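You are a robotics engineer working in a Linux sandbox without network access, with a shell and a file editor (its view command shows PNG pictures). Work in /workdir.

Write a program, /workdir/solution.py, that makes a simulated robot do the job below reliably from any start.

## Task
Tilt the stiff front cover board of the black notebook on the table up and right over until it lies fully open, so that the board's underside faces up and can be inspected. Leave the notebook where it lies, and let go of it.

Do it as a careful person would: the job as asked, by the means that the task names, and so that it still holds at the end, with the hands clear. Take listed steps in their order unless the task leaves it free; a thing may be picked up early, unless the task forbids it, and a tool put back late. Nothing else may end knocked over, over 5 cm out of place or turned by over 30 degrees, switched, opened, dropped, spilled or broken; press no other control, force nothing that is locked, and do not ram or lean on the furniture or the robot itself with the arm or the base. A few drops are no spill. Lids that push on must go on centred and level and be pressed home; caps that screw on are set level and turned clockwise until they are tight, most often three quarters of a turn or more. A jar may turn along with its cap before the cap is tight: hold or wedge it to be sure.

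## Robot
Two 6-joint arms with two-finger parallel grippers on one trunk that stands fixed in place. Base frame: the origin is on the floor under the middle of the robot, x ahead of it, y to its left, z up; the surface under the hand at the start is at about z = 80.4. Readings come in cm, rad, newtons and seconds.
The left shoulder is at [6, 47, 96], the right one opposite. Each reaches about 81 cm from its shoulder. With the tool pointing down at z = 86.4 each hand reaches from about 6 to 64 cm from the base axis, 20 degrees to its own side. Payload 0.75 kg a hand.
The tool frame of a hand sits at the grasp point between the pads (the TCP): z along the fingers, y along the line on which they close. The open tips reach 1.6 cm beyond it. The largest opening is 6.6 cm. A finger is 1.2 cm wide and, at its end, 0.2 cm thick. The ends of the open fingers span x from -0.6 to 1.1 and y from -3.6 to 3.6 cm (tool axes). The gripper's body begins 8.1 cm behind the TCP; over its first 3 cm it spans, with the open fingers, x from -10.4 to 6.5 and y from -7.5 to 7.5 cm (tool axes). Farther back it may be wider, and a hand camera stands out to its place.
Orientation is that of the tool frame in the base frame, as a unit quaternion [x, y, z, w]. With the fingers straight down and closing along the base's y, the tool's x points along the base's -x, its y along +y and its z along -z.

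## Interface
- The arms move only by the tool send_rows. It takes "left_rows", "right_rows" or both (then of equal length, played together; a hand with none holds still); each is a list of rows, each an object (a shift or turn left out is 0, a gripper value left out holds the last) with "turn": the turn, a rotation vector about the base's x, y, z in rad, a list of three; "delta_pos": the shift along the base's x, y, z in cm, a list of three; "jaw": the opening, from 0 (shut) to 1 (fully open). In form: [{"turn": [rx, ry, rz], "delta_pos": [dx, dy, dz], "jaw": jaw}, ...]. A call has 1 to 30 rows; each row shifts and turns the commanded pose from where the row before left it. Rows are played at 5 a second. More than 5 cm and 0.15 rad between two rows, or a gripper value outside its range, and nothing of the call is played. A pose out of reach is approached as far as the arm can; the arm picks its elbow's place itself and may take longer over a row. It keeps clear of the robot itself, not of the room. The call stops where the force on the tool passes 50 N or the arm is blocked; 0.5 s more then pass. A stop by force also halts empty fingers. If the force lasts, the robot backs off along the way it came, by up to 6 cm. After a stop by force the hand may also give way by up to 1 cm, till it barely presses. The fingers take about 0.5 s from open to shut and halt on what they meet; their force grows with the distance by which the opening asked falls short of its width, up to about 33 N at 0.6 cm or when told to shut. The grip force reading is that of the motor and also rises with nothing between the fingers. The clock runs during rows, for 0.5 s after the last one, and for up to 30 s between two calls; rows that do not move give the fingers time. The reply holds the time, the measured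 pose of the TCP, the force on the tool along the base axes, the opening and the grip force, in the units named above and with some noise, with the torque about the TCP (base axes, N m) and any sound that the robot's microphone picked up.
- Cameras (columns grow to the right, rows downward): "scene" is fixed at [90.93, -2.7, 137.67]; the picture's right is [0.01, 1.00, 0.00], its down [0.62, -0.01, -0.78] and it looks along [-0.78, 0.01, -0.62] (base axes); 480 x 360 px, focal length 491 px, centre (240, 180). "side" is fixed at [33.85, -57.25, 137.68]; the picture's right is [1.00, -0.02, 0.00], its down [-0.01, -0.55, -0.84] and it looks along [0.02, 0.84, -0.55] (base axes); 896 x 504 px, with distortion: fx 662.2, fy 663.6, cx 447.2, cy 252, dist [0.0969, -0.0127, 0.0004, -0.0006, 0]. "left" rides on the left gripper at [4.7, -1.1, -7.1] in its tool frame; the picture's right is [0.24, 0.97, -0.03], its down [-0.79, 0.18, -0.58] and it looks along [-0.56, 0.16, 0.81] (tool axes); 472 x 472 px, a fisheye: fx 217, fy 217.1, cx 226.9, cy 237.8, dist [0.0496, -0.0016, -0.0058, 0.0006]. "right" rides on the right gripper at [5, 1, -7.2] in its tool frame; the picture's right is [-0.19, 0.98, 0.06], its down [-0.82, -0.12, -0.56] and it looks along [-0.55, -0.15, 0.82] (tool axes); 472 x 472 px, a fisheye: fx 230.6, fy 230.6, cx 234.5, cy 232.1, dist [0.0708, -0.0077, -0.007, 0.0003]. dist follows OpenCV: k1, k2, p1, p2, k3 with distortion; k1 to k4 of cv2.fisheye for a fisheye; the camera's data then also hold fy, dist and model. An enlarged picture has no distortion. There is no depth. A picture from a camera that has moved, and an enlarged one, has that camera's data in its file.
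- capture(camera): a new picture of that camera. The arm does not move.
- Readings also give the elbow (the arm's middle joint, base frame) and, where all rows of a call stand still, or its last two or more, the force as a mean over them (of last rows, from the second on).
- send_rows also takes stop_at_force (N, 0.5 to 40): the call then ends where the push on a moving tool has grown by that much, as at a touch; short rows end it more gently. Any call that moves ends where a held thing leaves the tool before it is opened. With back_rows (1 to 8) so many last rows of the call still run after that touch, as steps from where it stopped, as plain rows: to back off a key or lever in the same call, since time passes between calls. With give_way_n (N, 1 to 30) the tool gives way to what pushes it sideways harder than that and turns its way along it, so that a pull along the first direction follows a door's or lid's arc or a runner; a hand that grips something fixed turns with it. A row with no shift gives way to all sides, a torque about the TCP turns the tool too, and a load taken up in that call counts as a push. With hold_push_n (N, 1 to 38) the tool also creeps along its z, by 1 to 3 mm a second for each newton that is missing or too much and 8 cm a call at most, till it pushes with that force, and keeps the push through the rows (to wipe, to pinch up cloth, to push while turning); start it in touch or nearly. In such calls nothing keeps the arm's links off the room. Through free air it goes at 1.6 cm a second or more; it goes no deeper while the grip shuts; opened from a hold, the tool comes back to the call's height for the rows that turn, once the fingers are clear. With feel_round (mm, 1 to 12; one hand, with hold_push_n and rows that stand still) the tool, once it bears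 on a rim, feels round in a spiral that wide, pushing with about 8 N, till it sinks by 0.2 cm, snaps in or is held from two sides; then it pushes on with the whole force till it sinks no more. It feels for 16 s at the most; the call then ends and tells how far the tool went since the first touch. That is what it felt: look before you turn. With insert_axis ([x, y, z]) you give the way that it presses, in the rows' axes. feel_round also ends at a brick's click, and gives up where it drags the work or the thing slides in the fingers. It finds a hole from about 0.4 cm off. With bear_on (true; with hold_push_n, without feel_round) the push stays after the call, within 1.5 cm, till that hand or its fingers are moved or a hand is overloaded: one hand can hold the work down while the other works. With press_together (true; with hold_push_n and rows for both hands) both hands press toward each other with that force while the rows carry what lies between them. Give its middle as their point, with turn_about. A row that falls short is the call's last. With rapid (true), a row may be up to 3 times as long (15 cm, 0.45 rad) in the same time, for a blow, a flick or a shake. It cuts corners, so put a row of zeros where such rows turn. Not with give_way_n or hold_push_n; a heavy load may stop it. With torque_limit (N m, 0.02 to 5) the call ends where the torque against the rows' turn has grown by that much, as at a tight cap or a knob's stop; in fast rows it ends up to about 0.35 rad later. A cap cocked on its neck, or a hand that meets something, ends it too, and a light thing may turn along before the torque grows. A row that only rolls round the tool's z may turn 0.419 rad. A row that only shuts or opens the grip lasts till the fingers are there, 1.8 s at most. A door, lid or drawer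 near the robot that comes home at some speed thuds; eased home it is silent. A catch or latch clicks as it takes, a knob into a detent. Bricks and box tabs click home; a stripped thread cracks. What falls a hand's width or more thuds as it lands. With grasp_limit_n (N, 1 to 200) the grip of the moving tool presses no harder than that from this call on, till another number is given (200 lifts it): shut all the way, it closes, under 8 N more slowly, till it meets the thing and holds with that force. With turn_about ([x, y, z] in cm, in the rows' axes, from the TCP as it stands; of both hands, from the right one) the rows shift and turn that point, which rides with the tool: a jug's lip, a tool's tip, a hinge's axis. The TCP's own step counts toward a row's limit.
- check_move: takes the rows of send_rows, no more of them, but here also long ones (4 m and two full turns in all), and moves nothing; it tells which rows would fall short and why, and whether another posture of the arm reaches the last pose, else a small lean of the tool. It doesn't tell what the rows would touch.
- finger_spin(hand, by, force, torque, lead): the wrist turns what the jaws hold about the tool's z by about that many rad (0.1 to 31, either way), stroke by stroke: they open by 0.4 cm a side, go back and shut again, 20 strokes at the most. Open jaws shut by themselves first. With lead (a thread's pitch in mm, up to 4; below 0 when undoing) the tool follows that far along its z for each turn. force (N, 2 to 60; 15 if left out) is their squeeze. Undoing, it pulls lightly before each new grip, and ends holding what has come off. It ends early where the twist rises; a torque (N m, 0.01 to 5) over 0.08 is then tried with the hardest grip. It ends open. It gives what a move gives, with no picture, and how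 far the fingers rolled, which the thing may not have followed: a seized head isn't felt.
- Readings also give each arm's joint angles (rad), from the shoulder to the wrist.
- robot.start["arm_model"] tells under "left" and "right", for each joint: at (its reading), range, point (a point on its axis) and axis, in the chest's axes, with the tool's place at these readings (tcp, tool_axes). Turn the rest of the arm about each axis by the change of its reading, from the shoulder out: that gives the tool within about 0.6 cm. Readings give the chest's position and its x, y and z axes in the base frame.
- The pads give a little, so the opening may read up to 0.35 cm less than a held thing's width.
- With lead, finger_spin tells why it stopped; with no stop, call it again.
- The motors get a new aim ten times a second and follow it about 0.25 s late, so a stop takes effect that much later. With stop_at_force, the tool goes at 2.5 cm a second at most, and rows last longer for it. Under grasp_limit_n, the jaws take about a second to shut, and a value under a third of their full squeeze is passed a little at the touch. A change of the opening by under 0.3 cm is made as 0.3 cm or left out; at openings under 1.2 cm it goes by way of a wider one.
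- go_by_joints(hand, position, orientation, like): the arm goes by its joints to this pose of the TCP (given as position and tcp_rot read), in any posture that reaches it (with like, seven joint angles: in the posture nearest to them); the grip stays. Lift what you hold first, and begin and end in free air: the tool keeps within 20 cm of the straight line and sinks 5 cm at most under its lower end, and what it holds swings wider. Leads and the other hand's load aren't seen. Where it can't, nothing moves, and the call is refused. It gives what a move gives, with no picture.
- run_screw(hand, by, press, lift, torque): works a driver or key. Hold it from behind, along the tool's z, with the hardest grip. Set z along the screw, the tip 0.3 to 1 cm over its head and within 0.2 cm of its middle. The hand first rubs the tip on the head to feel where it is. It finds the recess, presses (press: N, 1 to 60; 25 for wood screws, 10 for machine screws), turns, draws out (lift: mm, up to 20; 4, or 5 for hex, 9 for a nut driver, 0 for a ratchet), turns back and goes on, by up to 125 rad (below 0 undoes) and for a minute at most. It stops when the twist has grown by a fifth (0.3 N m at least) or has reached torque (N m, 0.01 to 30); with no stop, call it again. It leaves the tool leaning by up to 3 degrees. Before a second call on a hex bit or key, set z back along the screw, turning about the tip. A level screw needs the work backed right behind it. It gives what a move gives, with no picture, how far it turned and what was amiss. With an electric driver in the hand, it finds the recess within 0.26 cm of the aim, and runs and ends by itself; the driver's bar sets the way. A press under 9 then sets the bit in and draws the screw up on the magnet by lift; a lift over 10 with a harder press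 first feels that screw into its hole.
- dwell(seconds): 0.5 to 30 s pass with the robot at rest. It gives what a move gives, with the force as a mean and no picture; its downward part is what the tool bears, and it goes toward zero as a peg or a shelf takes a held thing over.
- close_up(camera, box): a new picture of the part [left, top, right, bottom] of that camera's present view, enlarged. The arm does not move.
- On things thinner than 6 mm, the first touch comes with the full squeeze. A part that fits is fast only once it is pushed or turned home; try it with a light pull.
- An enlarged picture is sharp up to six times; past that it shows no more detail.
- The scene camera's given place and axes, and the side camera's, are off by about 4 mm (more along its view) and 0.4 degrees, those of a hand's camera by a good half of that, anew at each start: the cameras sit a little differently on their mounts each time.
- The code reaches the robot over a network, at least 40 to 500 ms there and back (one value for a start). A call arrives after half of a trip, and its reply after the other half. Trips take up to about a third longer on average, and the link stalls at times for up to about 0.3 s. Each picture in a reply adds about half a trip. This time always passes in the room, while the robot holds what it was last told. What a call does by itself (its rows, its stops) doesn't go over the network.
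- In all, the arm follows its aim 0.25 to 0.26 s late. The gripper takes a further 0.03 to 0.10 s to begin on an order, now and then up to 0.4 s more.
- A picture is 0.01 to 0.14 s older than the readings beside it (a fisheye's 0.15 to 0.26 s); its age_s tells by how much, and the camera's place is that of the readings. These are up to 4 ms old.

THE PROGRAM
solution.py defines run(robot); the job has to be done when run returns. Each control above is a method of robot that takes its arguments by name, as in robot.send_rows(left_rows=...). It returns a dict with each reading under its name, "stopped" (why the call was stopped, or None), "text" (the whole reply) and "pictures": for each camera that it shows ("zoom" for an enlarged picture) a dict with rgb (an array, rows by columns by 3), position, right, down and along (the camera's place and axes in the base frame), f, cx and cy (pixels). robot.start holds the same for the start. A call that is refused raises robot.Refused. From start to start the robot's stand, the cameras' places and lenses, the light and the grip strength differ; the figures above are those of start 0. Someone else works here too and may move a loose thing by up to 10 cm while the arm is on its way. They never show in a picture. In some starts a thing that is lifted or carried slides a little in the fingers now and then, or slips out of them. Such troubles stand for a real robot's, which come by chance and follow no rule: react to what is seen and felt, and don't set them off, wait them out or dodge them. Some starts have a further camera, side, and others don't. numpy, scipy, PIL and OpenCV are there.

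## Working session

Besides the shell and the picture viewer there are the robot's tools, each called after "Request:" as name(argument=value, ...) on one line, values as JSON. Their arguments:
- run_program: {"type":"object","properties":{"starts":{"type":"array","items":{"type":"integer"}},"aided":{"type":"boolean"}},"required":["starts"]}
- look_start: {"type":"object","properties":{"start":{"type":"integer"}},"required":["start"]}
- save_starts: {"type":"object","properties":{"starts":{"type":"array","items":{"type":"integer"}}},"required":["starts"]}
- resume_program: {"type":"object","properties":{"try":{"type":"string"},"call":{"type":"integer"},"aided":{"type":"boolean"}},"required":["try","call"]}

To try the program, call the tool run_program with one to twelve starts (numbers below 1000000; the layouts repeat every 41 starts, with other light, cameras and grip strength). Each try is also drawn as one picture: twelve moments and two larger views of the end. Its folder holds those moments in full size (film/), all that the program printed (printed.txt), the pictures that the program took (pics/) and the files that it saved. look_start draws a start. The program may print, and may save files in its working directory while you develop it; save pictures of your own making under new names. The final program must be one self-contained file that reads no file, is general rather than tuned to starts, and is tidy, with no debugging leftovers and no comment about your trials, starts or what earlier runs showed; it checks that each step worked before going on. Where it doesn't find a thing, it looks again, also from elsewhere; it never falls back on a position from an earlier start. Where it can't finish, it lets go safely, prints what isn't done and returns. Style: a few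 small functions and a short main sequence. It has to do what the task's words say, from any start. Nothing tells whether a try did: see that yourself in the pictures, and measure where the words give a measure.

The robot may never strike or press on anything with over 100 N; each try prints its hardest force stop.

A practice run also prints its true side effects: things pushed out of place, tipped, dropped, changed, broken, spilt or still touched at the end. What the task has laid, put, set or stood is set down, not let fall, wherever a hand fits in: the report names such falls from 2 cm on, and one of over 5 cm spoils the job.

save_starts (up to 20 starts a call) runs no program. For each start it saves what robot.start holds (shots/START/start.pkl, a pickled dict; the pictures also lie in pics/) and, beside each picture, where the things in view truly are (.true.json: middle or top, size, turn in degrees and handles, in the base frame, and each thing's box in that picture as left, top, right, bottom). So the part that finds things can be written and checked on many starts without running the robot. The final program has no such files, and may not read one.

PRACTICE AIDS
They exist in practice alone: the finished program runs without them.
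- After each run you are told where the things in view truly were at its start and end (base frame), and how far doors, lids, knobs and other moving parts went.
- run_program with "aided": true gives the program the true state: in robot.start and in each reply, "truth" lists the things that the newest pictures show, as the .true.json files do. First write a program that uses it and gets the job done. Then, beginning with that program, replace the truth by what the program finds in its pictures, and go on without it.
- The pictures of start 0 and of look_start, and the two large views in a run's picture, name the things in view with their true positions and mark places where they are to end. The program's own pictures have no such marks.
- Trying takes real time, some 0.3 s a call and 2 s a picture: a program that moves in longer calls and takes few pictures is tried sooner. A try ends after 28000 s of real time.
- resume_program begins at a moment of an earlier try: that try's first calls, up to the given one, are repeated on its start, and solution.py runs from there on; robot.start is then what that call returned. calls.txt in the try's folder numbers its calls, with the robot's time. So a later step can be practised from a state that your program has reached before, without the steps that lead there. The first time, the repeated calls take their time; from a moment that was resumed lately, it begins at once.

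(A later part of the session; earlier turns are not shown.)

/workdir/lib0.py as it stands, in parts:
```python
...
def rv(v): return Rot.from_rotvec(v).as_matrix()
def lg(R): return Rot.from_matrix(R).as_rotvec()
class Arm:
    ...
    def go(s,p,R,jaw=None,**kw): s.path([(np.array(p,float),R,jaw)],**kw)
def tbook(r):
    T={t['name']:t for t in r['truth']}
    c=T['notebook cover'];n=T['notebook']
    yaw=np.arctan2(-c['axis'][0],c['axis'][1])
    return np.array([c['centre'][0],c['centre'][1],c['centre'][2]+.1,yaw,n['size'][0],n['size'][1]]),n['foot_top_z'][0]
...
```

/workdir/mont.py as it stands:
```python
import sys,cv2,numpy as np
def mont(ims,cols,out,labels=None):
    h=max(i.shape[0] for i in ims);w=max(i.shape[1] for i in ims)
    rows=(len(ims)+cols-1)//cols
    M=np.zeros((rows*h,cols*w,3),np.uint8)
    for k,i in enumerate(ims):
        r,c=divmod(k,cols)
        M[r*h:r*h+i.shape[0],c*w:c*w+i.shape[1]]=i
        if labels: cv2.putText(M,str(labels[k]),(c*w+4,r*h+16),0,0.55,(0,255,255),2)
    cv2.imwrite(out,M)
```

Request:
run_program(starts=[0], aided=true)

```text
start 0: the program ran to its end; ended at 68 s after 76 calls; force stops 0; side effects: none; picture: runs/006_start0/film.png
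truly, at the start (base frame, cm): notebook cover middle [40.0, -0.1, 81.6], turned to -0.0 degrees (shut 0.0, open 180.0); notebook middle [40.0, -0.1, 81.0], turned -177.0 degrees; jewelry box lid middle [57.6, -31.5, 87.4], turned to -0.0 degrees (shut 0.0, open 102.0); jewelry box middle [57.7, -31.5, 83.5], turned 97.0 degrees; red bangle middle [60.7, 21.4, 81.1], turned 93.0 degrees
truly, at the end (base frame, cm): notebook cover middle [40.2, -1.2, 81.6], turned to -0.0 degrees (shut 0.0, open 180.0); red bangle middle [60.7, 21.4, 81.1], turned 93.0 degrees; gray sock middle [80.3, 1.3, 81.2], its own corners (two of the hem, then the upper outer ends) [[96.0, -11.4, 81.6], [83.8, 9.3, 81.2], [61.9, 8.9, 81.3], [62.2, 1.5, 81.5]], the middle of its top edge [86.4, -1.3, 80.7], 100% lying open; notebook middle [40.2, -1.2, 81.0], turned -176.0 degrees; jewelry box lid middle [57.6, -31.5, 87.4], turned to -0.0 degrees (shut 0.0, open 102.0); jewelry box middle [57.7, -31.5, 83.5], turned 97.0 degrees
truly, parts that move: notebook cover turns from 0 (shut) to 180 (open) degrees: -0 at the start, -0 to 13.4 on the way, -0 at the end; jewelry box lid turns from 0 (shut) to 102 (open) degrees: -0 at the start, -0 to -0 on the way, -0 at the end
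.9 -8.8] w 5.4 None | -0.0 [47.9, -0.6, 81.5] -176.0 []
th40 44.3 cmd [37.78  9.62 90.98] err [-0.58  0.45 -1.47] [1.2 1.4 0.9] F [-2.8  0.7 -9.1] w 4.29 None | -0.0 [47.9, -0.6, 81.5] -176.0 []
th50 45.4 cmd [39.32  9.68 91.9 ] err [-0.3   0.34 -0.81] [0.9 0.7 1.1] F [-7.7  3.5 -5. ] w 3.12 None | -0.0 [47.9, -0.6, 81.5] -176.0 []
th60 46.5 cmd [41.11  9.75 92.53] err [-0.27  0.23  0.12] [ 0.7 -0.1  0.7] F [-13.8   7.6  -1.3] w 2.01 None | -0.0 [47.9, -0.6, 81.5] -176.0 []
th70 48.2 cmd [43.08  9.83 93.45] err [-0.4   0.24  0.05] [ 1.  -0.2  0.7] F [-14.9   8.4   0.3] w 2.01 None | -0.0 [47.9, -0.6, 81.5] -176.0 []
th80 49.4 cmd [45.18  9.92 94.01] err [-0.36  0.26 -0.01] [ 1.1 -0.1  0.6] F [-15.8   8.   -1.3] w 2.01 None | -0.0 [47.9, -0.6, 81.5] -176.0 []
th90 50.7 cmd [47.35 10.   94.2 ] err [-0.48  0.19  0.08] [ 1.5 -0.2  0.5] F [-17.4   7.4   0. ] w 2.01 None | -0.0 [47.9, -0.6, 81.5] -176.0 []
th100 51.9 cmd [49.52 10.09 94.01] err [-0.37  0.18  0.12] [ 1.5 -0.   0.4] F [-17.9   8.2  -1.8] w 2.01 None | -0.0 [47.9, -0.6, 81.5] -176.0 []
th110 53.6 cmd [51.62 10.17 93.45] err [-0.45  0.21  0.  ] [1.7 0.4 0.6] F [-19.8   9.1  -0.8] w 2.01 None | -0.0 [47.9, -0.6, 81.5] -176.0 []
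th120 54.8 cmd [53.6  10.25 92.53] err [-0.41  0.23 -0.11] [1.8 0.1 0.1] F [-20.8   8.9  -0.9] w 2.01 None | -0.0 [47.9, -0.6, 81.5] -176.0 []
th130 56.1 cmd [55.38 10.32 91.28] err [-0.41  0.23 -0.12] [1.9 0.4 0.4] F [-22.2   8.9  -0.5] w 2.01 None | -0.0 [47.9, -0.6, 81.5] -176.0 []
th140 57.3 cmd [56.92 10.38 89.73] err [-0.5   0.14 -0.09] [ 2.   0.6 -0.2] F [-25.4   9.6   0.9] w 2.01 None | -0.0 [47.9, -0.6, 81.5] -176.0 []
th150 59.0 cmd [58.17 10.43 87.95] err [-0.49  0.31 -0.2 ] [ 2.   1.  -0.3] F [-24.8  11.6   0.2] w 2.01 None | -0.0 [47.9, -0.6, 81.5] -176.0 []
th160 60.4 cmd [59.09 10.47 85.98] err [-0.33  0.18 -0.23] [ 2.   1.  -0.3] F [-28.4  11.1   1.6] w 2.01 None | -0.0 [47.9, -0.6, 81.5] -176.0 []
th170 61.6 cmd [59.65 10.49 83.87] err [-0.46  0.38 -0.09] [ 1.9  1.2 -0.7] F [-26.7  11.5   4.2] w 2.01 None | -0.0 [47.9, -0.6, 81.5] -176.0 []
th180 62.9 cmd [59.84 10.5  81.7 ] err [-0.21  0.28  0.94] [ 1.1 -1.4 -2.7] F [ 6.1 -1.   5.6] w 1.98 None | -0.0 [47.9, -0.6, 81.5] -176.0 []
out 65.9 cmd [59.64 15.5  81.7 ] err [-0.79 -1.44  0.83] [-0.3 -0.6 -2.5] F [ 23.2 -17.1   1.2] w 1.82 None | -0.0 [47.9, -0.6, 81.5] -176.0 []
up 67.6 cmd [59.64 15.5  96.7 ] err [-0.78  0.46 -8.4 ] [ 1.7  1.5 -2.5] F [-0.1 -1.2 -7.3] w 2.01 None | -0.0 [47.9, -0.6, 81.5] -176.0 []
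```

```bash
cd /workdir; head -48 runs/006_start0/printed.txt; cat > show.py <<'E'
from mont import *
import glob,sys
d=sys.argv[1];pat=sys.argv[2] if len(sys.argv)>2 else ''
F=[f for f in sorted(glob.glob(f'runs/{d}*/pics/*{pat}*.png')) if '/000_' not in f]
if len(sys.argv)>3: F=eval('F['+sys.argv[3]+']')
def rd(f):
    i=cv2.imread(f);s=min(1,480/i.shape[1]);i=cv2.resize(i,None,fx=s,fy=s,interpolation=cv2.INTER_AREA)
    return np.uint8(255*(i/255.)**0.7)
mont([rd(f) for f in F],4,'my/z.png',[f.split('/')[-1] for f in F])
E
python3 show.py 006 '' :12
```

```text
 1.8 cmd [ 30. -30. 108.] err [0.15 0.52 0.08] [0.3 0.  0.1] F [9.6 8.5 4. ] w 6.61 None | -0.0 [47.7, 0.2, 81.5] -177.0 []
hover 4.3 cmd [34.99 12.57 96.1 ] err [-0.05  0.1   0.71] [-0.4 -0.6  0.3] F [ 1.  -2.9  5.4] w 6.61 None | -0.0 [47.7, 0.2, 81.5] -177.0 []
low 5.7 cmd [35.05 11.07 85.1 ] err [0.02 0.3  0.59] [-0.9 -0.1  0.5] F [ 2.3 -0.8  4.4] w 6.61 None | -0.0 [47.7, 0.2, 81.5] -177.0 []
pre e=[-0.   -0.73 -1.18] 7.0 cmd [35.05 10.34 83.93] err [-0.36  0.58  0.15] [-0.4  0.6  0.6] F [-9.3  8.5  5.6] w 6.61 None | -0.0 [47.7, 0.2, 81.5] -177.0 []
pre e=[ 0.43 -0.32  0.42] 8.0 cmd [35.47 10.02 84.35] err [-0.4   0.54  0.03] [-0.4  0.5  0.7] F [-8.7  7.9  3.4] w 6.61 None | -0.0 [47.7, 0.2, 81.5] -177.0 []
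pre e=[0.04 0.04 0.13] 8.8 cmd [35.51 10.07 84.48] err [-0.49  0.5  -0.14] [-0.2  0.7  0.7] F [-7.   6.6  1.3] w 6.61 None | -0.0 [47.7, 0.2, 81.5] -177.0 []
pre e=[0.1  0.02 0.16] 9.7 cmd [35.61 10.08 84.64] err [-0.5   0.39 -0.2 ] [-0.2  0.7  0.5] F [-9.3  5.9  1.5] w 6.61 None | -0.0 [47.7, 0.2, 81.5] -177.0 []
pre e=[0.01 0.12 0.06] 10.5 cmd [35.62 10.2  84.7 ] err [-0.49  0.38 -0.33] [-0.   0.8  0.5] F [-7.3  3.5 -0.4] w 6.61 None | -0.0 [47.7, 0.2, 81.5] -177.0 []
pre e=[-0.   -0.    0.13] 11.4 cmd [35.61 10.2  84.83] err [-0.48  0.38 -0.46] [-0.   0.8  0.5] F [-2.7  2.  -2.2] w 6.61 None | -0.0 [47.7, 0.2, 81.5] -177.0 []
pre e=[-0.   -0.    0.13] 12.2 cmd [35.61 10.2  84.96] err [-0.53  0.4  -0.63] [0.2 1.1 0.5] F [-2.7  1.5 -4.5] w 6.61 None | -0.0 [47.7, 0.2, 81.5] -177.0 []
pre e=[ 0.06 -0.04  0.17] 13.1 cmd [35.68 10.16 85.12] err [-0.66  0.5  -0.82] [0.3 1.3 0.4] F [-2.9  1.8 -5.7] w 6.61 None | -0.0 [47.7, 0.2, 81.5] -177.0 []
pre e=[ 0.14 -0.11  0.19] 13.9 cmd [35.81 10.05 85.31] err [-0.73  0.54 -0.96] [0.3 1.4 0.5] F [-4.   2.  -5.8] w 6.61 None | -0.0 [47.7, 0.2, 81.5] -177.0 []
pre e=[ 0.09 -0.04  0.14] 14.8 cmd [35.9  10.02 85.46] err [-0.77  0.55 -1.05] [0.5 1.6 0.5] F [-3.1  2.9 -7.1] w 6.61 None | -0.0 [47.7, 0.2, 81.5] -177.0 []
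in e=[ 0.1  -1.32  0.08] 16.4 cmd [36.    8.7  85.53] err [-0.57  0.73 -0.51] [0.1 1.  0.6] F [-5.9  6.9 -2. ] w 6.61 None | 2.0 [47.8, 0.0, 81.5] -177.0 []
in e=[-0.24 -0.16 -0.52] 17.4 cmd [35.76  8.54 85.01] err [-0.38  0.51  0.15] [-0.2  0.5  0.6] F [-6.8  8.3  4.2] w 6.61 None | 3.5 [47.8, 0.0, 81.5] -177.0 []
in e=[-0.22  0.24 -0.66] 18.5 cmd [35.54  8.78 84.35] err [-0.03  0.2   0.69] [-0.7 -0.3  0.7] F [1.3 0.3 4.7] w 6.61 None | 3.5 [47.8, -0.1, 81.5] -177.0 []
in e=[-0.4   0.34 -0.53] 19.5 cmd [35.14  9.12 83.83] err [ 0.32 -0.09  1.17] [-1.4 -1.2  0.9] F [ 7.3 -6.5  7.2] w 6.54 None | 3.3 [47.8, -0.1, 81.5] -177.0 []
in e=[-0.41  0.34 -0.48] 20.6 cmd [34.73  9.46 83.35] err [ 0.62 -0.3   1.62] [-2.  -1.4  0.9] F [ 9.4 -9.   8.6] w 6.5 None | 3.1 [47.8, -0.1, 81.5] -177.0 []
in e=[-0.31  0.25 -0.44] 21.6 cmd [34.42  9.7  82.91] err [ 0.83 -0.42  2.01] [-2.6 -1.8  1.2] F [ 11.  -10.2  12. ] w 6.42 None | 2.9 [47.8, 0.0, 81.5] -177.0 []
in e=[-0.24  0.17 -0.39] 22.5 cmd [34.19  9.87 82.52] err [ 1.01 -0.51  2.39] [-3.  -2.3  1.2] F [ 11.5 -10.6  14.8] w 6.42 None | 2.7 [47.8, 0.0, 81.5] -177.0 []
in e=[-0.21  0.11 -0.37] 23.3 cmd [33.97  9.98 82.15] err [ 1.18 -0.56  2.74] [-3.4 -2.5  1.4] F [ 12.9 -11.1  14.9] w 6.38 None | 2.6 [47.8, 0.0, 81.5] -177.0 []
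in e=[-0.18  0.08 -0.35] 24.1 cmd [33.79 10.06 81.8 ] err [ 1.33 -0.6   3.07] [-3.8 -2.8  1.4] F [ 12.5 -10.7  18.9] w 6.38 None | 2.5 [47.8, 0.0, 81.5] -177.0 []
in e=[-0.17  0.07 -0.32] 25.0 cmd [33.63 10.13 81.48] err [ 1.46 -0.63  3.38] [-4.1 -3.   1.7] F [10.4 -7.3 21.5] w 6.35 None | 2.5 [47.8, 0.0, 81.5] -177.0 []
in e=[-0.15  0.04 -0.31] 25.8 cmd [33.47 10.17 81.16] err [ 1.6  -0.65  3.68] [-4.3 -3.2  1.8] F [ 7.8 -4.  26.3] w 6.35 None | 2.5 [47.8, 0.0, 81.5] -177.0 []
in e=[-0.14  0.04 -0.29] 26.7 cmd [33.33 10.21 80.87] err [ 1.73 -0.66  3.95] [-4.6 -3.4  2. ] F [ 9.  -3.9 27.2] w 6.31 None | 2.4 [47.8, 0.0, 81.5] -177.0 []
up e=[-0.14 -0.07  0.83] 28.1 cmd [33.19 10.14 81.71] err [ 1.81 -0.53  3.13] [-4.5 -3.   2.3] F [ 19.9 -13.1  10.7] w 6.31 None | 2.4 [47.8, 0.0, 81.5] -177.0 []
up e=[-0.05 -0.14  0.81] 29.2 cmd [33.14 10.01 82.52] err [ 1.49 -0.34  2.37] [-3.6 -2.2  2.2] F [ 16.5 -10.5   8.1] w 6.38 None | 1.8 [47.8, 0.0, 81.5] -177.0 []
up e=[ 0.37 -0.26  0.75] 30.2 cmd [33.51  9.75 83.27] err [0.18 0.25 0.62] [-1.4 -0.4  1. ] F [ 0.7 -1.4  0.2] w 6.5 None | -0.0 [47.8, 0.0, 81.5] -177.0 []
up e=[ 1.42 -0.73  1.73] 31.9 cmd [34.94  9.02 85.  ] err [-0.7   0.55 -0.77] [0.3 1.4 0.5] F [-5.5  4.1 -5.1] w 6.61 None | -0.0 [47.8, 0.0, 81.5] -177.0 []
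up e=[ 0.98 -0.41  1.36] 33.3 cmd [35.92  8.6  86.36] err [-0.84  0.58 -1.35] [0.8 2.  0.4] F [-3.3  2.6 -9. ] w 6.61 None | 1.8 [47.8, -0.1, 81.5] -177.0 []
up e=[ 0.18 -0.06  0.57] 34.4 cmd [36.09  8.54 86.93] err [-0.83  0.6  -1.5 ] [0.8 2.  0.4] F [-2.7  1.6 -9.3] w 6.61 None | 3.6 [47.8, -0.1, 81.5] -177.0 []
up e=[-0.   -0.02  0.15] 35.2 cmd [36.09  8.53 87.08] err [-0.8   0.58 -1.46] [0.8 1.8 0.4] F [-3.9  2.3 -8.3] w 6.61 None | 4.6 [47.8, -0.1, 81.5] -177.0 []
deep e=[ 0.02 -1.59  0.46] 37.0 cmd [36.11  6.94 87.55] err [-0.33  0.68 -0.87] [0.5 1.4 0.6] F [-5.4  6.7 -4.4] w 6.61 None | 13.2 [47.9, -0.4, 81.5] -177.0 []
deep e=[-0.49 -0.07 -0.59] 38.1 cmd [35.62  6.87 86.96] err [ 0.04  0.42 -0.21] [-0.2  0.6  0.6] F [ 9.  -4.4 -2.5] w 6.61 None | 13.4 [47.9, -0.6, 81.5] -176.0 []
deep e=[-0.42  0.3  -0.65] 39.1 cmd [35.19  7.17 86.31] err [0.06 0.19 0.15] [-0.4  0.2  0.6] F [ 7.4 -4.9 -0.4] w 6.61 None | 11.6 [47.9, -0.6, 81.5] -176.0 []
deep e=[-0.04  0.25 -0.35] 40.0 cmd [35.15  7.42 85.95] err [-0.01  0.07  0.34] [-0.3  0.   0.5] F [ 4.3 -5.3  1.2] w 6.61 None | 10.2 [47.9, -0.6, 81.5] -176.0 []
th20 41.8 cmd [35.62  9.53 88.48] err [-0.16  0.15 -0.79] [0.4 0.8 0.8] F [10.8 -9.1 -8.1] w 6.61 None | -0.0 [47.9, -0.6, 81.5] -176.0 []
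th30 43.3 cmd [36.54  9.57 89.82] err [-0.62  0.36 -1.35] [1.3 1.7 0.8] F [-1.6  0.9 -8.8] w 5.4 None | -0.0 [47.9, -0.6, 81.5] -176.0 []
th40 44.3 cmd [37.78  9.62 90.98] err [-0.58  0.45 -1.47] [1.2 1.4 0.9] F [-2.8  0.7 -9.1] w 4.29 None | -0.0 [47.9, -0.6, 81.5] -176.0 []
th50 45.4 cmd [39.32  9.68 91.9 ] err [-0.3   0.34 -0.81] [0.9 0.7 1.1] F [-7.7  3.5 -5. ] w 3.12 None | -0.0 [47.9, -0.6, 81.5] -176.0 []
th60 46.5 cmd [41.11  9.75 92.53] err [-0.27  0.23  0.12] [ 0.7 -0.1  0.7] F [-13.8   7.6  -1.3] w 2.01 None | -0.0 [47.9, -0.6, 81.5] -176.0 []
th70 48.2 cmd [43.08  9.83 93.45] err [-0.4   0.24  0.05] [ 1.  -0.2  0.7] F [-14.9   8.4   0.3] w 2.01 None | -0.0 [47.9, -0.6, 81.5] -176.0 []
th80 49.4 cmd [45.18  9.92 94.01] err [-0.36  0.26 -0.01] [ 1.1 -0.1  0.6] F [-15.8   8.   -1.3] w 2.01 None | -0.0 [47.9, -0.6, 81.5] -176.0 []
th90 50.7 cmd [47.35 10.   94.2 ] err [-0.48  0.19  0.08] [ 1.5 -0.2  0.5] F [-17.4   7.4   0. ] w 2.01 None | -0.0 [47.9, -0.6, 81.5] -176.0 []
th100 51.9 cmd [49.52 10.09 94.01] err [-0.37  0.18  0.12] [ 1.5 -0.   0.4] F [-17.9   8.2  -1.8] w 2.01 None | -0.0 [47.9, -0.6, 81.5] -176.0 []
th110 53.6 cmd [51.62 10.17 93.45] err [-0.45  0.21  0.  ] [1.7 0.4 0.6] F [-19.8   9.1  -0.8] w 2.01 None | -0.0 [47.9, -0.6, 81.5] -176.0 []
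th120 54.8 cmd [53.6  10.25 92.53] err [-0.41  0.23 -0.11] [1.8 0.1 0.1] F [-20.8   8.9  -0.9] w 2.01 None | -0.0 [47.9, -0.6, 81.5] -176.0 []
th130 56.1 cmd [55.38 10.32 91.28] err [-0.41  0.23 -0.12] [1.9 0.4 0.4] F [-22.2   8.9  -0.5] w 2.01 None | -0.0 [47.9, -0.6, 81.5] -176.0 []
```

View /workdir/my/z.png

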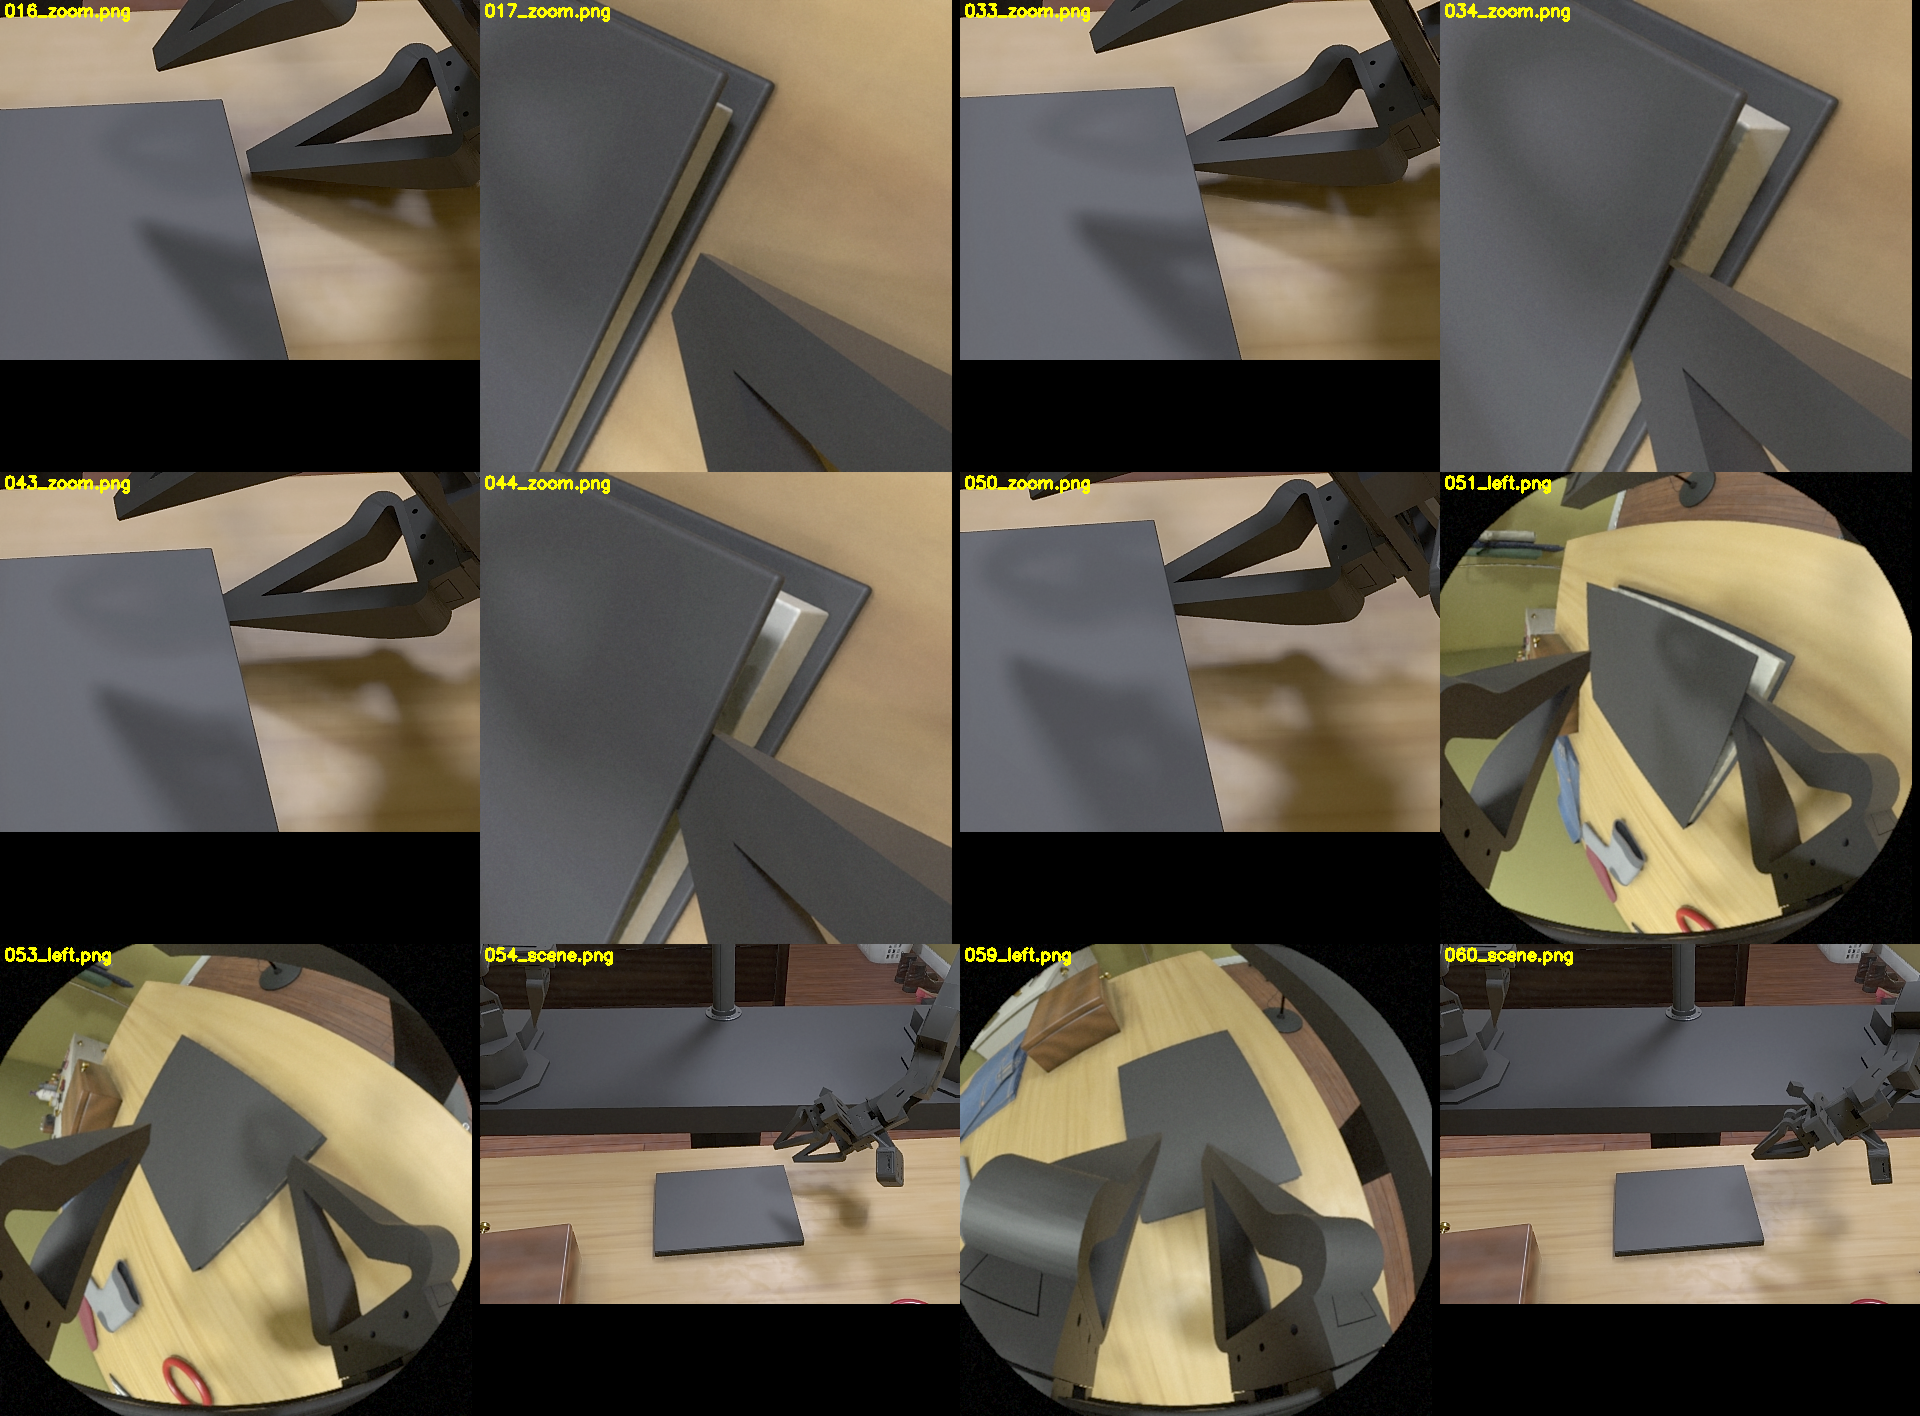

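```bash
cd /workdir; cat > lib1.py <<'E'
J6=[0,1,3,4,5,6]
class Arm2(Arm):
    def __init__(s,robot,hand):
        m=robot.start['arm_model'][hand];s.ax=np.array(m['axis'])[J6];ch=np.array(robot.start['chest position'])
        s.pt=np.array(m['point'])[J6]+ch;s.q0=np.array(m['at'])[J6];s.tcp=np.array(m['tcp'])+ch;s.R0=np.array(m['tool_axes']).T
        super().__init__(robot,hand);s.hi=np.zeros(6);s.lo=np.zeros(6)
    def read(s,r):
        super().read(r);s.q=np.array(r[s.hand+'_joint angles'])[J6]
    def fk(s,q):
        R=np.eye(3);t=np.zeros(3);P=[];A=[]
        for a,p,d in zip(s.ax,s.pt,q-s.q0):
            P.append(R@p+t);A.append(R@a);r=rv(a*d);t=t+R@(p-r@p);R=R@r
        p=R@s.tcp+t;A=np.array(A)
        return p,R@s.R0,np.r_[np.cross(A,p-np.array(P)).T,A.T]
    def dq(s,p,R):
        p0,R0,J=s.fk(s.q);p=p0+p-s.p;R=R@s.R.T@R0;q=s.q.copy()
        for i in range(4):
            a,B,J=s.fk(q);q=q+np.linalg.solve(J,np.r_[p-a,lg(R@B.T)])
        return q-s.q
    def fine(s,p,R,jaw=None,step=.5,hold=0,tag=''):
        want=s.dq(p,R);lag=s.dq(s.cp,s.cR);q=s.q
        lead=np.where(want>5e-4,s.hi,np.where(want<-5e-4,s.lo,lag))
        p0,R0,_=s.fk(s.q);a,B,_=s.fk(s.q+want+lead)
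        s.quiet=True;s.go(s.p+a-p0,B@R0.T@s.R,jaw,step=step,hold=hold);s.quiet=False
        lag=s.dq(s.cp,s.cR);mv=s.q-q
        s.hi=np.where(mv>.0025,lag,np.maximum(s.hi,lag));s.lo=np.where(mv<-.0025,lag,np.minimum(s.lo,lag))
        k=lambda x:np.round(x*1000).astype(int)
        print(tag,'want',k(want),'mv',k(mv),'lag',k(lag),'tip err',s.p+s.R@tip-p-R@tip,s.r['stopped'] or '')
    def show(s,tag):
        if not getattr(s,'quiet',0): super().show(tag)
tip=np.array([0.25,3.4,1.6])
E
cat lib0.py lib1.py > solution.py; cat >> solution.py <<'E'
def run(robot):
    b,zt=tbook(robot.start);A=Arm2(robot,'left');B=Arm(robot,'right')
    B.go([30,-30,108],B.R)
    u=np.array([np.cos(b[3]),np.sin(b[3]),0]);v=np.array([-u[1],u[0],0]);w=np.array([0,0,1.])
    H=b[:3]+u*b[4]/2+v*b[5]/2
    def ori(al,t):
        a=np.radians(al);z=-v*np.cos(a)-w*np.sin(a);x=-u;return np.c_[x,np.cross(z,x),z]@rv([0,0,-t])
    R=ori(30,0)
    r=b[4]-3
    E=H-u*r;E[2]=zt
    A.go(E+v*3+w*12-R@tip,R,tag='hover');robot.capture(camera='left')
    print(robot.check_move(left_rows=[{'delta_pos':[0,0,-11]}]+[{'delta_pos':[-1,0,0]}]*20)['text'])
    for i in range(3): A.fine(E+v*3+w*5-R@tip,R,tag='low',step=2)
    robot.capture(camera='left')
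    for i in range(3): A.fine(E+v*2+w*3-R@tip,R,tag='low2')
    for dv,dw in [(2,.5),(2,.5),(2,.5),(1.5,.5),(1,.5),(.5,.5),(0,.5),(-.3,.5),(-.3,1),(-.3,1.5),(-.4,2),(-.5,3),(-.6,4),(-.6,3),(0,3),(0,3.3),(0,3),(-.3,3)]:
        A.fine(E+v*dv+w*(3+dw)-R@tip,R,tag=f'{dv},{dw}')
    A.show('end')
E
```

```text
(no output)
```

Request:
run_program(starts=[0,7,11], aided=true)

```text
start 0: the program ran to its end; ended at 33 s after 29 calls; force stops 0; side effects: none; picture: runs/007_start0/film.png
truly, at the start (base frame, cm): notebook cover middle [40.0, -0.1, 81.6], turned to -0.0 degrees (shut 0.0, open 180.0); notebook middle [40.0, -0.1, 81.0], turned -177.0 degrees; jewelry box lid middle [57.6, -31.5, 87.4], turned to -0.0 degrees (shut 0.0, open 102.0); jewelry box middle [57.7, -31.5, 83.5], turned 97.0 degrees; red bangle middle [60.7, 21.4, 81.1], turned 93.0 degrees
truly, at the end (base frame, cm): notebook cover middle [40.0, -0.1, 81.6], turned to -0.0 degrees (shut 0.0, open 180.0); notebook middle [40.0, -0.1, 81.0], turned -177.0 degrees; red bangle middle [60.7, 21.4, 81.1], turned 93.0 degrees; jewelry box lid middle [57.6, -31.5, 87.4], turned to -0.0 degrees (shut 0.0, open 102.0); jewelry box middle [57.7, -31.5, 83.5], turned 97.0 degrees
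truly, parts that move: notebook cover turns from 0 (shut) to 180 (open) degrees: -0 at the start, -0 to -0 on the way, -0 at the end; jewelry box lid turns from 0 (shut) to 102 (open) degrees: -0 at the start, -0 to -0 on the way, -0 at the end
 -12  -8   7] tip err [ 0.02 -0.07 -0.02] 
low2 want [-1 -3  3  3 -1 -3] mv [ 0  0  2  2 -7  0] lag [  2  -8  -7 -12  -2   5] tip err [ 0.11  0.02 -0.11] 
2,0.5 want [  0 -17   2 -14   3  19] mv [ 0 -5  4 -2  5 11] lag [  1 -19  -9 -24  -2  15] tip err [-0.06  0.01 -0.43] 
2,0.5 want [ -1 -11  -2 -12   0   8] mv [  0 -14   0 -23   2  15] lag [  1 -15 -21 -12  -2   5] tip err [-0.19  0.07  0.01] 
2,0.5 want [  0   3  -2  12   0 -10] mv [  0   0   0  16  -4 -10] lag [  1  15 -23 -18  -2   7] tip err [ 0.02 -0.01  0.07] 
1.5,0.5 want [ 12   8 -13   0  -8   8] mv [ 16   3 -11   4  -7   8] lag [  1  19 -26 -22  -3   8] tip err [-0.11 -0.08  0.12] 
1,0.5 want [  9  10 -14   2  -8   7] mv [ 7 11 -8  0 -5  4] lag [  2  21 -31 -18  -5  11] tip err [-0.16  0.11 -0.04] 
0.5,0.5 want [ 13   8 -17   9 -10   9] mv [ 12   8 -23   0 -10  14] lag [  3  20 -26  -9  -6   4] tip err [ 0.05 -0.01  0.01] 
0,0.5 want [13  5 -7 14 -9  0] mv [14  5 -7 22 -9 -5] lag [  1  19 -26 -20  -5  12] tip err [ 0.04 -0.14  0.07] 
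-0.3,0.5 want [ 4  4 -7 -8 -4 11] mv [ 5  4 -9 -8 -9 15] lag [  0  21 -26 -21   2   6] tip err [ 0.08  0.03 -0.02] 
-0.3,1 want [ -1 -13   0 -14   5  15] mv [  0 -10   0 -16   4  14] lag [ -1 -18 -25 -21   3   9] tip err [-0.02 -0.01 -0.09] 
-0.3,1.5 want [ -1 -16  -1 -15  -2  24] mv [  0 -16  -2 -14   0  18] lag [ -2 -18 -24 -22   0  14] tip err [ 0.03 -0.08  0.05] 
-0.4,2 want [  2 -13  -2 -17  -6  28] mv [  0 -14  -3 -14   0  23] lag [  1 -17 -27 -25  -4  21] tip err [ 0.   -0.    0.11] 
-0.5,3 want [  4 -23  -8 -33  -9  52] mv [  2 -21  -5 -24 -11  45] lag [  3 -20 -28 -35  -4  29] tip err [ 0.11  0.04 -0.1 ] 
-0.6,4 want [  4 -27  -9 -42  -4  54] mv [  3 -33  -9 -55  -3  68] lag [  5 -14 -28 -19  -5  11] tip err [-0.05  0.13  0.15] 
-0.6,3 want [  2  32   6  49   2 -63] mv [  9  28  12  56  -4 -68] lag [ -3  24 -15 -26   8  11] tip err [-0.3  -0.12 -0.04] 
0,3 want [-22  -5   9 -11  15  -3] mv [-19  -7   2 -28  16  14] lag [ -5 -13  -9 -11   6  -4] tip err [-0.11 -0.1   0.11] 
0,3.3 want [-2 -7  4  6 -3 -2] mv [ 0 -6  3  7  0 -7] lag [ -7 -12  -9 -15   5   2] tip err [-0.03 -0.09  0.05] 
0,3 want [-2  8  1  6  0 -7] mv [ -5   9   7  16   2 -14] lag [ -4  23 -13 -21   2   6] tip err [-0.02  0.09 -0.06] 
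-0.3,3 want [  9   3 -12  -5  -8   8] mv [ 8  4 -7  0 -7  5] lag [ -1  23 -33 -27   1   9] tip err [-0.07  0.12 -0.11] 
end 32.6 cmd [35.63  9.33 89.78] err [-0.57  0.39  0.25] [-0.4  0.6  0.8] F [-10.2   9.1   3.4] w 6.61 None | -0.0 [47.7, 0.2, 81.5] -177.0 []

start 7: the program ran to its end; ended at 35 s after 29 calls; force stops 0; side effects: none; picture: runs/007_start7/film.png
truly, at the start (base frame, cm): notebook cover middle [30.8, 2.2, 75.5], turned to -0.0 degrees (shut 0.0, open 180.0); jewelry box lid middle [46.4, -29.1, 80.8], turned to -0.0 degrees (shut 0.0, open 102.0); notebook middle [30.8, 2.2, 74.8], turned -174.0 degrees; jewelry box middle [46.5, -29.1, 77.2], turned 121.0 degrees; red bangle middle [48.8, 23.5, 74.9], turned 96.0 degrees
truly, at the end (base frame, cm): notebook cover middle [30.8, 2.2, 75.5], turned to -0.0 degrees (shut 0.0, open 180.0); notebook middle [30.8, 2.2, 74.8], turned -174.0 degrees; red bangle middle [48.8, 23.5, 74.9], turned 96.0 degrees; jewelry box lid middle [46.4, -29.1, 80.8], turned to -0.0 degrees (shut 0.0, open 102.0); jewelry box middle [46.5, -29.1, 77.2], turned 121.0 degrees; gray sock middle [68.2, 6.0, 75.1], its own corners (two of the hem, then the upper outer ends) [[83.5, -4.9, 75.4], [71.0, 13.6, 75.0], [50.6, 11.9, 75.1], [51.4, 5.1, 75.4]], the middle of its top edge [74.0, 3.8, 74.5], 100% lying open
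truly, parts that move: notebook cover turns from 0 (shut) to 180 (open) degrees: -0 at the start, -0 to -0 on the way, -0 at the end; jewelry box lid turns from 0 (shut) to 102 (open) degrees: -0 at the start, -0 to -0 on the way, -0 at the end
13 -0.02 -0.09] 
low2 want [-1 -4  1  6 -2  3] mv [ 0 -3  0  5 -7  9] lag [-12 -10 -11 -21   3  -1] tip err [-0.06  0.02 -0.12] 
2,0.5 want [ -2 -24   5 -11  -8  12] mv [ -5 -21   2 -12  -1   3] lag [ -7 -11  -7 -17  -3   5] tip err [ 0.21 -0.08  0.1 ] 
2,0.5 want [ 5 -2  4  4 -6  6] mv [  5  -4   2   9 -13  11] lag [ -3 -11  -7 -20   1   1] tip err [ 0.09  0.03 -0.02] 
2,0.5 want [ 1  1  1 -3  4 -4] mv [ 2  0  7  3  6 -9] lag [ -4  18 -12 -27   0   4] tip err [-0.1   0.09 -0.05] 
1.5,0.5 want [ 12   3 -19   3 -12  12] mv [ 12   0 -18  -1 -11  14] lag [ -6  24 -24 -25   3   2] tip err [-0.11 -0.02  0.09] 
1,0.5 want [ 10   8 -16  10  -6   4] mv [  9  11 -19   3  -7   7] lag [ -2  23 -20 -17   5  -3] tip err [ 0.1  -0.01  0.01] 
0.5,0.5 want [ 17   3 -10  17  -7   2] mv [ 15   5 -10  16  -3   0] lag [ -3  20 -20 -16  -1   0] tip err [-0.07 -0.07 -0.02] 
0,0.5 want [ 12   0 -14   9 -16  10] mv [ 13   3 -16   3 -13   7] lag [ -1  16 -18 -12  -7   6] tip err [ 0.01 -0.05 -0.01] 
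-0.3,0.5 want [  9  -1  -7   9 -12  10] mv [ 12  -1  -5  21 -19  12] lag [ -5 -11 -19 -23   4   2] tip err [ 0.    0.1  -0.17] 
-0.3,1 want [ -4 -21   2 -22  -2  13] mv [ -2 -16   0 -24   0   9] lag [-10 -15 -10 -23   2   5] tip err [-0.16 -0.09 -0.11] 
-0.3,1.5 want [ -3 -25   5  -8 -15  19] mv [ -2 -26   3  -7  -9  14] lag [-11 -14  -9 -24  -5  10] tip err [ 0.02 -0.15  0.18] 
-0.4,2 want [  2 -18   0 -11 -22  24] mv [  2 -25   2 -14 -27  28] lag [ -5  -8 -11 -24   2   9] tip err [0.02 0.09 0.09] 
-0.5,3 want [  2 -33  -2 -24 -21  37] mv [  4 -28   0 -19 -21  36] lag [ -8 -13 -22 -33   0  10] tip err [-0.11  0.05 -0.21] 
-0.6,4 want [  0 -45  -3 -36 -29  42] mv [  0 -47  -5 -47 -35  55] lag [ -7 -11 -17 -17   5  -4] tip err [-0.03 -0.04  0.04] 
-0.6,3 want [  1  42   2  45  31 -54] mv [  1  32   0  49  22 -58] lag [ -7  26  -7 -20  13  -4] tip err [ 0.22 -0.06  0.3 ] 
0,3 want [-14   3  19 -12  18  -6] mv [ -8  10  17   0  23 -16] lag [-17  20  -5 -35  10  10] tip err [ 0.   -0.15 -0.11] 
0,3.3 want [ -6 -19   2 -23 -11  26] mv [-13 -17   2 -35  -9  35] lag [-11 -12  -6 -20   6  -2] tip err [-0.04  0.14 -0.08] 
0,3 want [  6  12  -1  23   8 -24] mv [  4  10   0  22   9 -26] lag [ -5  20 -18 -22   7   2] tip err [0.08 0.03 0.03] 
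-0.3,3 want [  9   4 -10   3  -8   7] mv [12  5 -4 13  0 -2] lag [ -7  18 -24 -33  -6  13] tip err [-0.15  0.01  0.  ] 
end 34.8 cmd [25.32 11.3  83.7 ] err [-0.29  0.31  0.35] [-0.4  0.1  1. ] F [-5.5  7.9  7.3] w 6.6 None | -0.0 [38.6, 3.1, 75.4] -174.0 []

start 11: the program ran to its end; ended at 35 s after 29 calls; force stops 0; side effects: none; picture: runs/007_start11/film.png
truly, at the start (base frame, cm): notebook cover middle [42.9, -7.2, 82.0], turned to -0.0 degrees (shut 0.0, open 180.0); notebook middle [42.9, -7.2, 81.3], turned 173.0 degrees; jewelry box lid middle [55.7, -40.4, 87.7], turned to -0.0 degrees (shut 0.0, open 102.0); red bangle middle [67.0, 10.8, 81.3], turned 83.0 degrees; right table drawer middle [46.0, -9.7, 69.3], slid to 3.15 (shut 0.0, open 34.2); jewelry box middle [55.7, -40.4, 83.8], turned 45.0 degrees
truly, at the end (base frame, cm): notebook cover middle [42.9, -7.2, 82.0], turned to -0.0 degrees (shut 0.0, open 180.0); notebook middle [42.9, -7.2, 81.3], turned 173.0 degrees; right table drawer middle [46.0, -9.7, 69.3], slid to 3.15 (shut 0.0, open 34.2); red bangle middle [67.0, 10.8, 81.3], turned 83.0 degrees; jewelry box lid middle [55.7, -40.4, 87.7], turned to -0.0 degrees (shut 0.0, open 102.0); jewelry box middle [55.7, -40.4, 83.8], turned 45.0 degrees
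truly, parts that move: notebook cover turns from 0 (shut) to 180 (open) degrees: -0 at the start, -0 to -0 on the way, -0 at the end; jewelry box lid turns from 0 (shut) to 102 (open) degrees: -0 at the start, -0 to -0 on the way, -0 at the end; right table drawer slides from 0 (shut) to 342 (open) mm: 31.5 at the start, 31.5 to 31.5 on the way, 31.5 at the end
-12] lag [  6  18 -21 -15  -6  -1] tip err [ 0.11  0.05 -0.06] 
low2 want [ 2 -2  1  0  0  4] mv [2 0 0 0 0 4] lag [  5  -5  -9 -17  -4   7] tip err [ 0.04 -0.02 -0.07] 
2,0.5 want [  0 -13   0 -12   3  20] mv [ 0  0  2 -7  4 12] lag [  5 -18 -12 -20   1  11] tip err [-0.25  0.08 -0.66] 
2,0.5 want [ -1 -13  -3  -3  -3   4] mv [-2 -7 -2 -5  2  9] lag [  0 -23 -24 -19  -9   8] tip err [-0.09  0.12 -0.27] 
2,0.5 want [ 2 -5 -1  2 -3 -3] mv [ 2 -7 -4  3 -7 -2] lag [  4 -22 -22 -10  -4  -3] tip err [ 0.09 -0.08  0.07] 
1.5,0.5 want [ 9  6 -9  1 -2  6] mv [14  8 -1 14 -2 -2] lag [  2  19 -28 -22  -4  18] tip err [-0.21 -0.12 -0.08] 
1,0.5 want [  7   4 -16  -9  -7  17] mv [  5   6 -19 -12  -4  25] lag [  4  18 -27 -22  -9  13] tip err [-0.02  0.03 -0.  ] 
0.5,0.5 want [ 12   4 -10   2 -12   3] mv [  9   7 -13  -3 -10   8] lag [  7  15 -23 -16 -10   6] tip err [ 0.13  0.09 -0.06] 
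0,0.5 want [13  3 -7  7 -8  2] mv [ 14   3 -10   1  -7   4] lag [  7  14 -21 -11 -11   3] tip err [-0.    0.03 -0.04] 
-0.3,0.5 want [ 7  3 -5  6 -5  2] mv [  7   0   0   9 -11   0] lag [  5  16 -25 -12  -7   4] tip err [-0.06  0.01 -0.02] 
-0.3,1 want [ -2  -9  -5 -11   6  17] mv [ 0 -3 -7 -9  2 12] lag [ -4 -26 -24 -20   8   8] tip err [ 0.07 -0.06 -0.19] 
-0.3,1.5 want [ -2 -15  -1 -14   9  20] mv [ -2 -20  -2 -12   4  19] lag [ -5 -20 -24 -23  13   9] tip err [ 0.15 -0.06  0.26] 
-0.4,2 want [  1  -4  -4 -12   6  18] mv [  7  -3  -2 -14   8  23] lag [  2 -23 -22 -19   6   6] tip err [-0.29 -0.12 -0.06] 
-0.5,3 want [ -1 -22  -5 -17  -5  31] mv [ -7 -19  -8 -19  -1  30] lag [ -1 -25 -22 -17  -8   4] tip err [ 0.15  0.09 -0.03] 
-0.6,4 want [  5 -21  -5 -19   2  32] mv [  6 -25   0 -16  -2  29] lag [  3 -21 -26 -18   9   6] tip err [0.03 0.07 0.05] 
-0.6,3 want [  0  24   2  20  -1 -30] mv [  1  21   5  23  -5 -36] lag [  2  19 -16 -19  -2   8] tip err [-0.    0.06 -0.06] 
0,3 want [-13  -5   6  -8  14   1] mv [-12  -2   7  -5  19   0] lag [ -2 -24 -14 -20   5   5] tip err [-0.09 -0.07 -0.02] 
0,3.3 want [-1 -9  1 -7 -3  7] mv [ -2  -8   0 -14  -4  15] lag [ -2 -25 -15 -15  -2   2] tip err [-0.05  0.09 -0.12] 
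0,3 want [  1   5   1  11  -2 -15] mv [  0   5   3  17  -1 -29] lag [  3  19 -15 -19  -2  13] tip err [ 0.03 -0.01 -0.02] 
-0.3,3 want [ 6  3 -8 -3 -4 16] mv [ 6  3 -8 -5 -2 19] lag [  5  19 -28 -19  -4  14] tip err [-0.03  0.09 -0.02] 
end 34.7 cmd [39.23  4.08 90.05] err [-0.34  0.41  0.37] [-0.6  0.3  0.3] F [-10.3   9.7   3.6] w 6.59 None | -0.0 [51.4, -8.2, 81.9] 173.0 []
```

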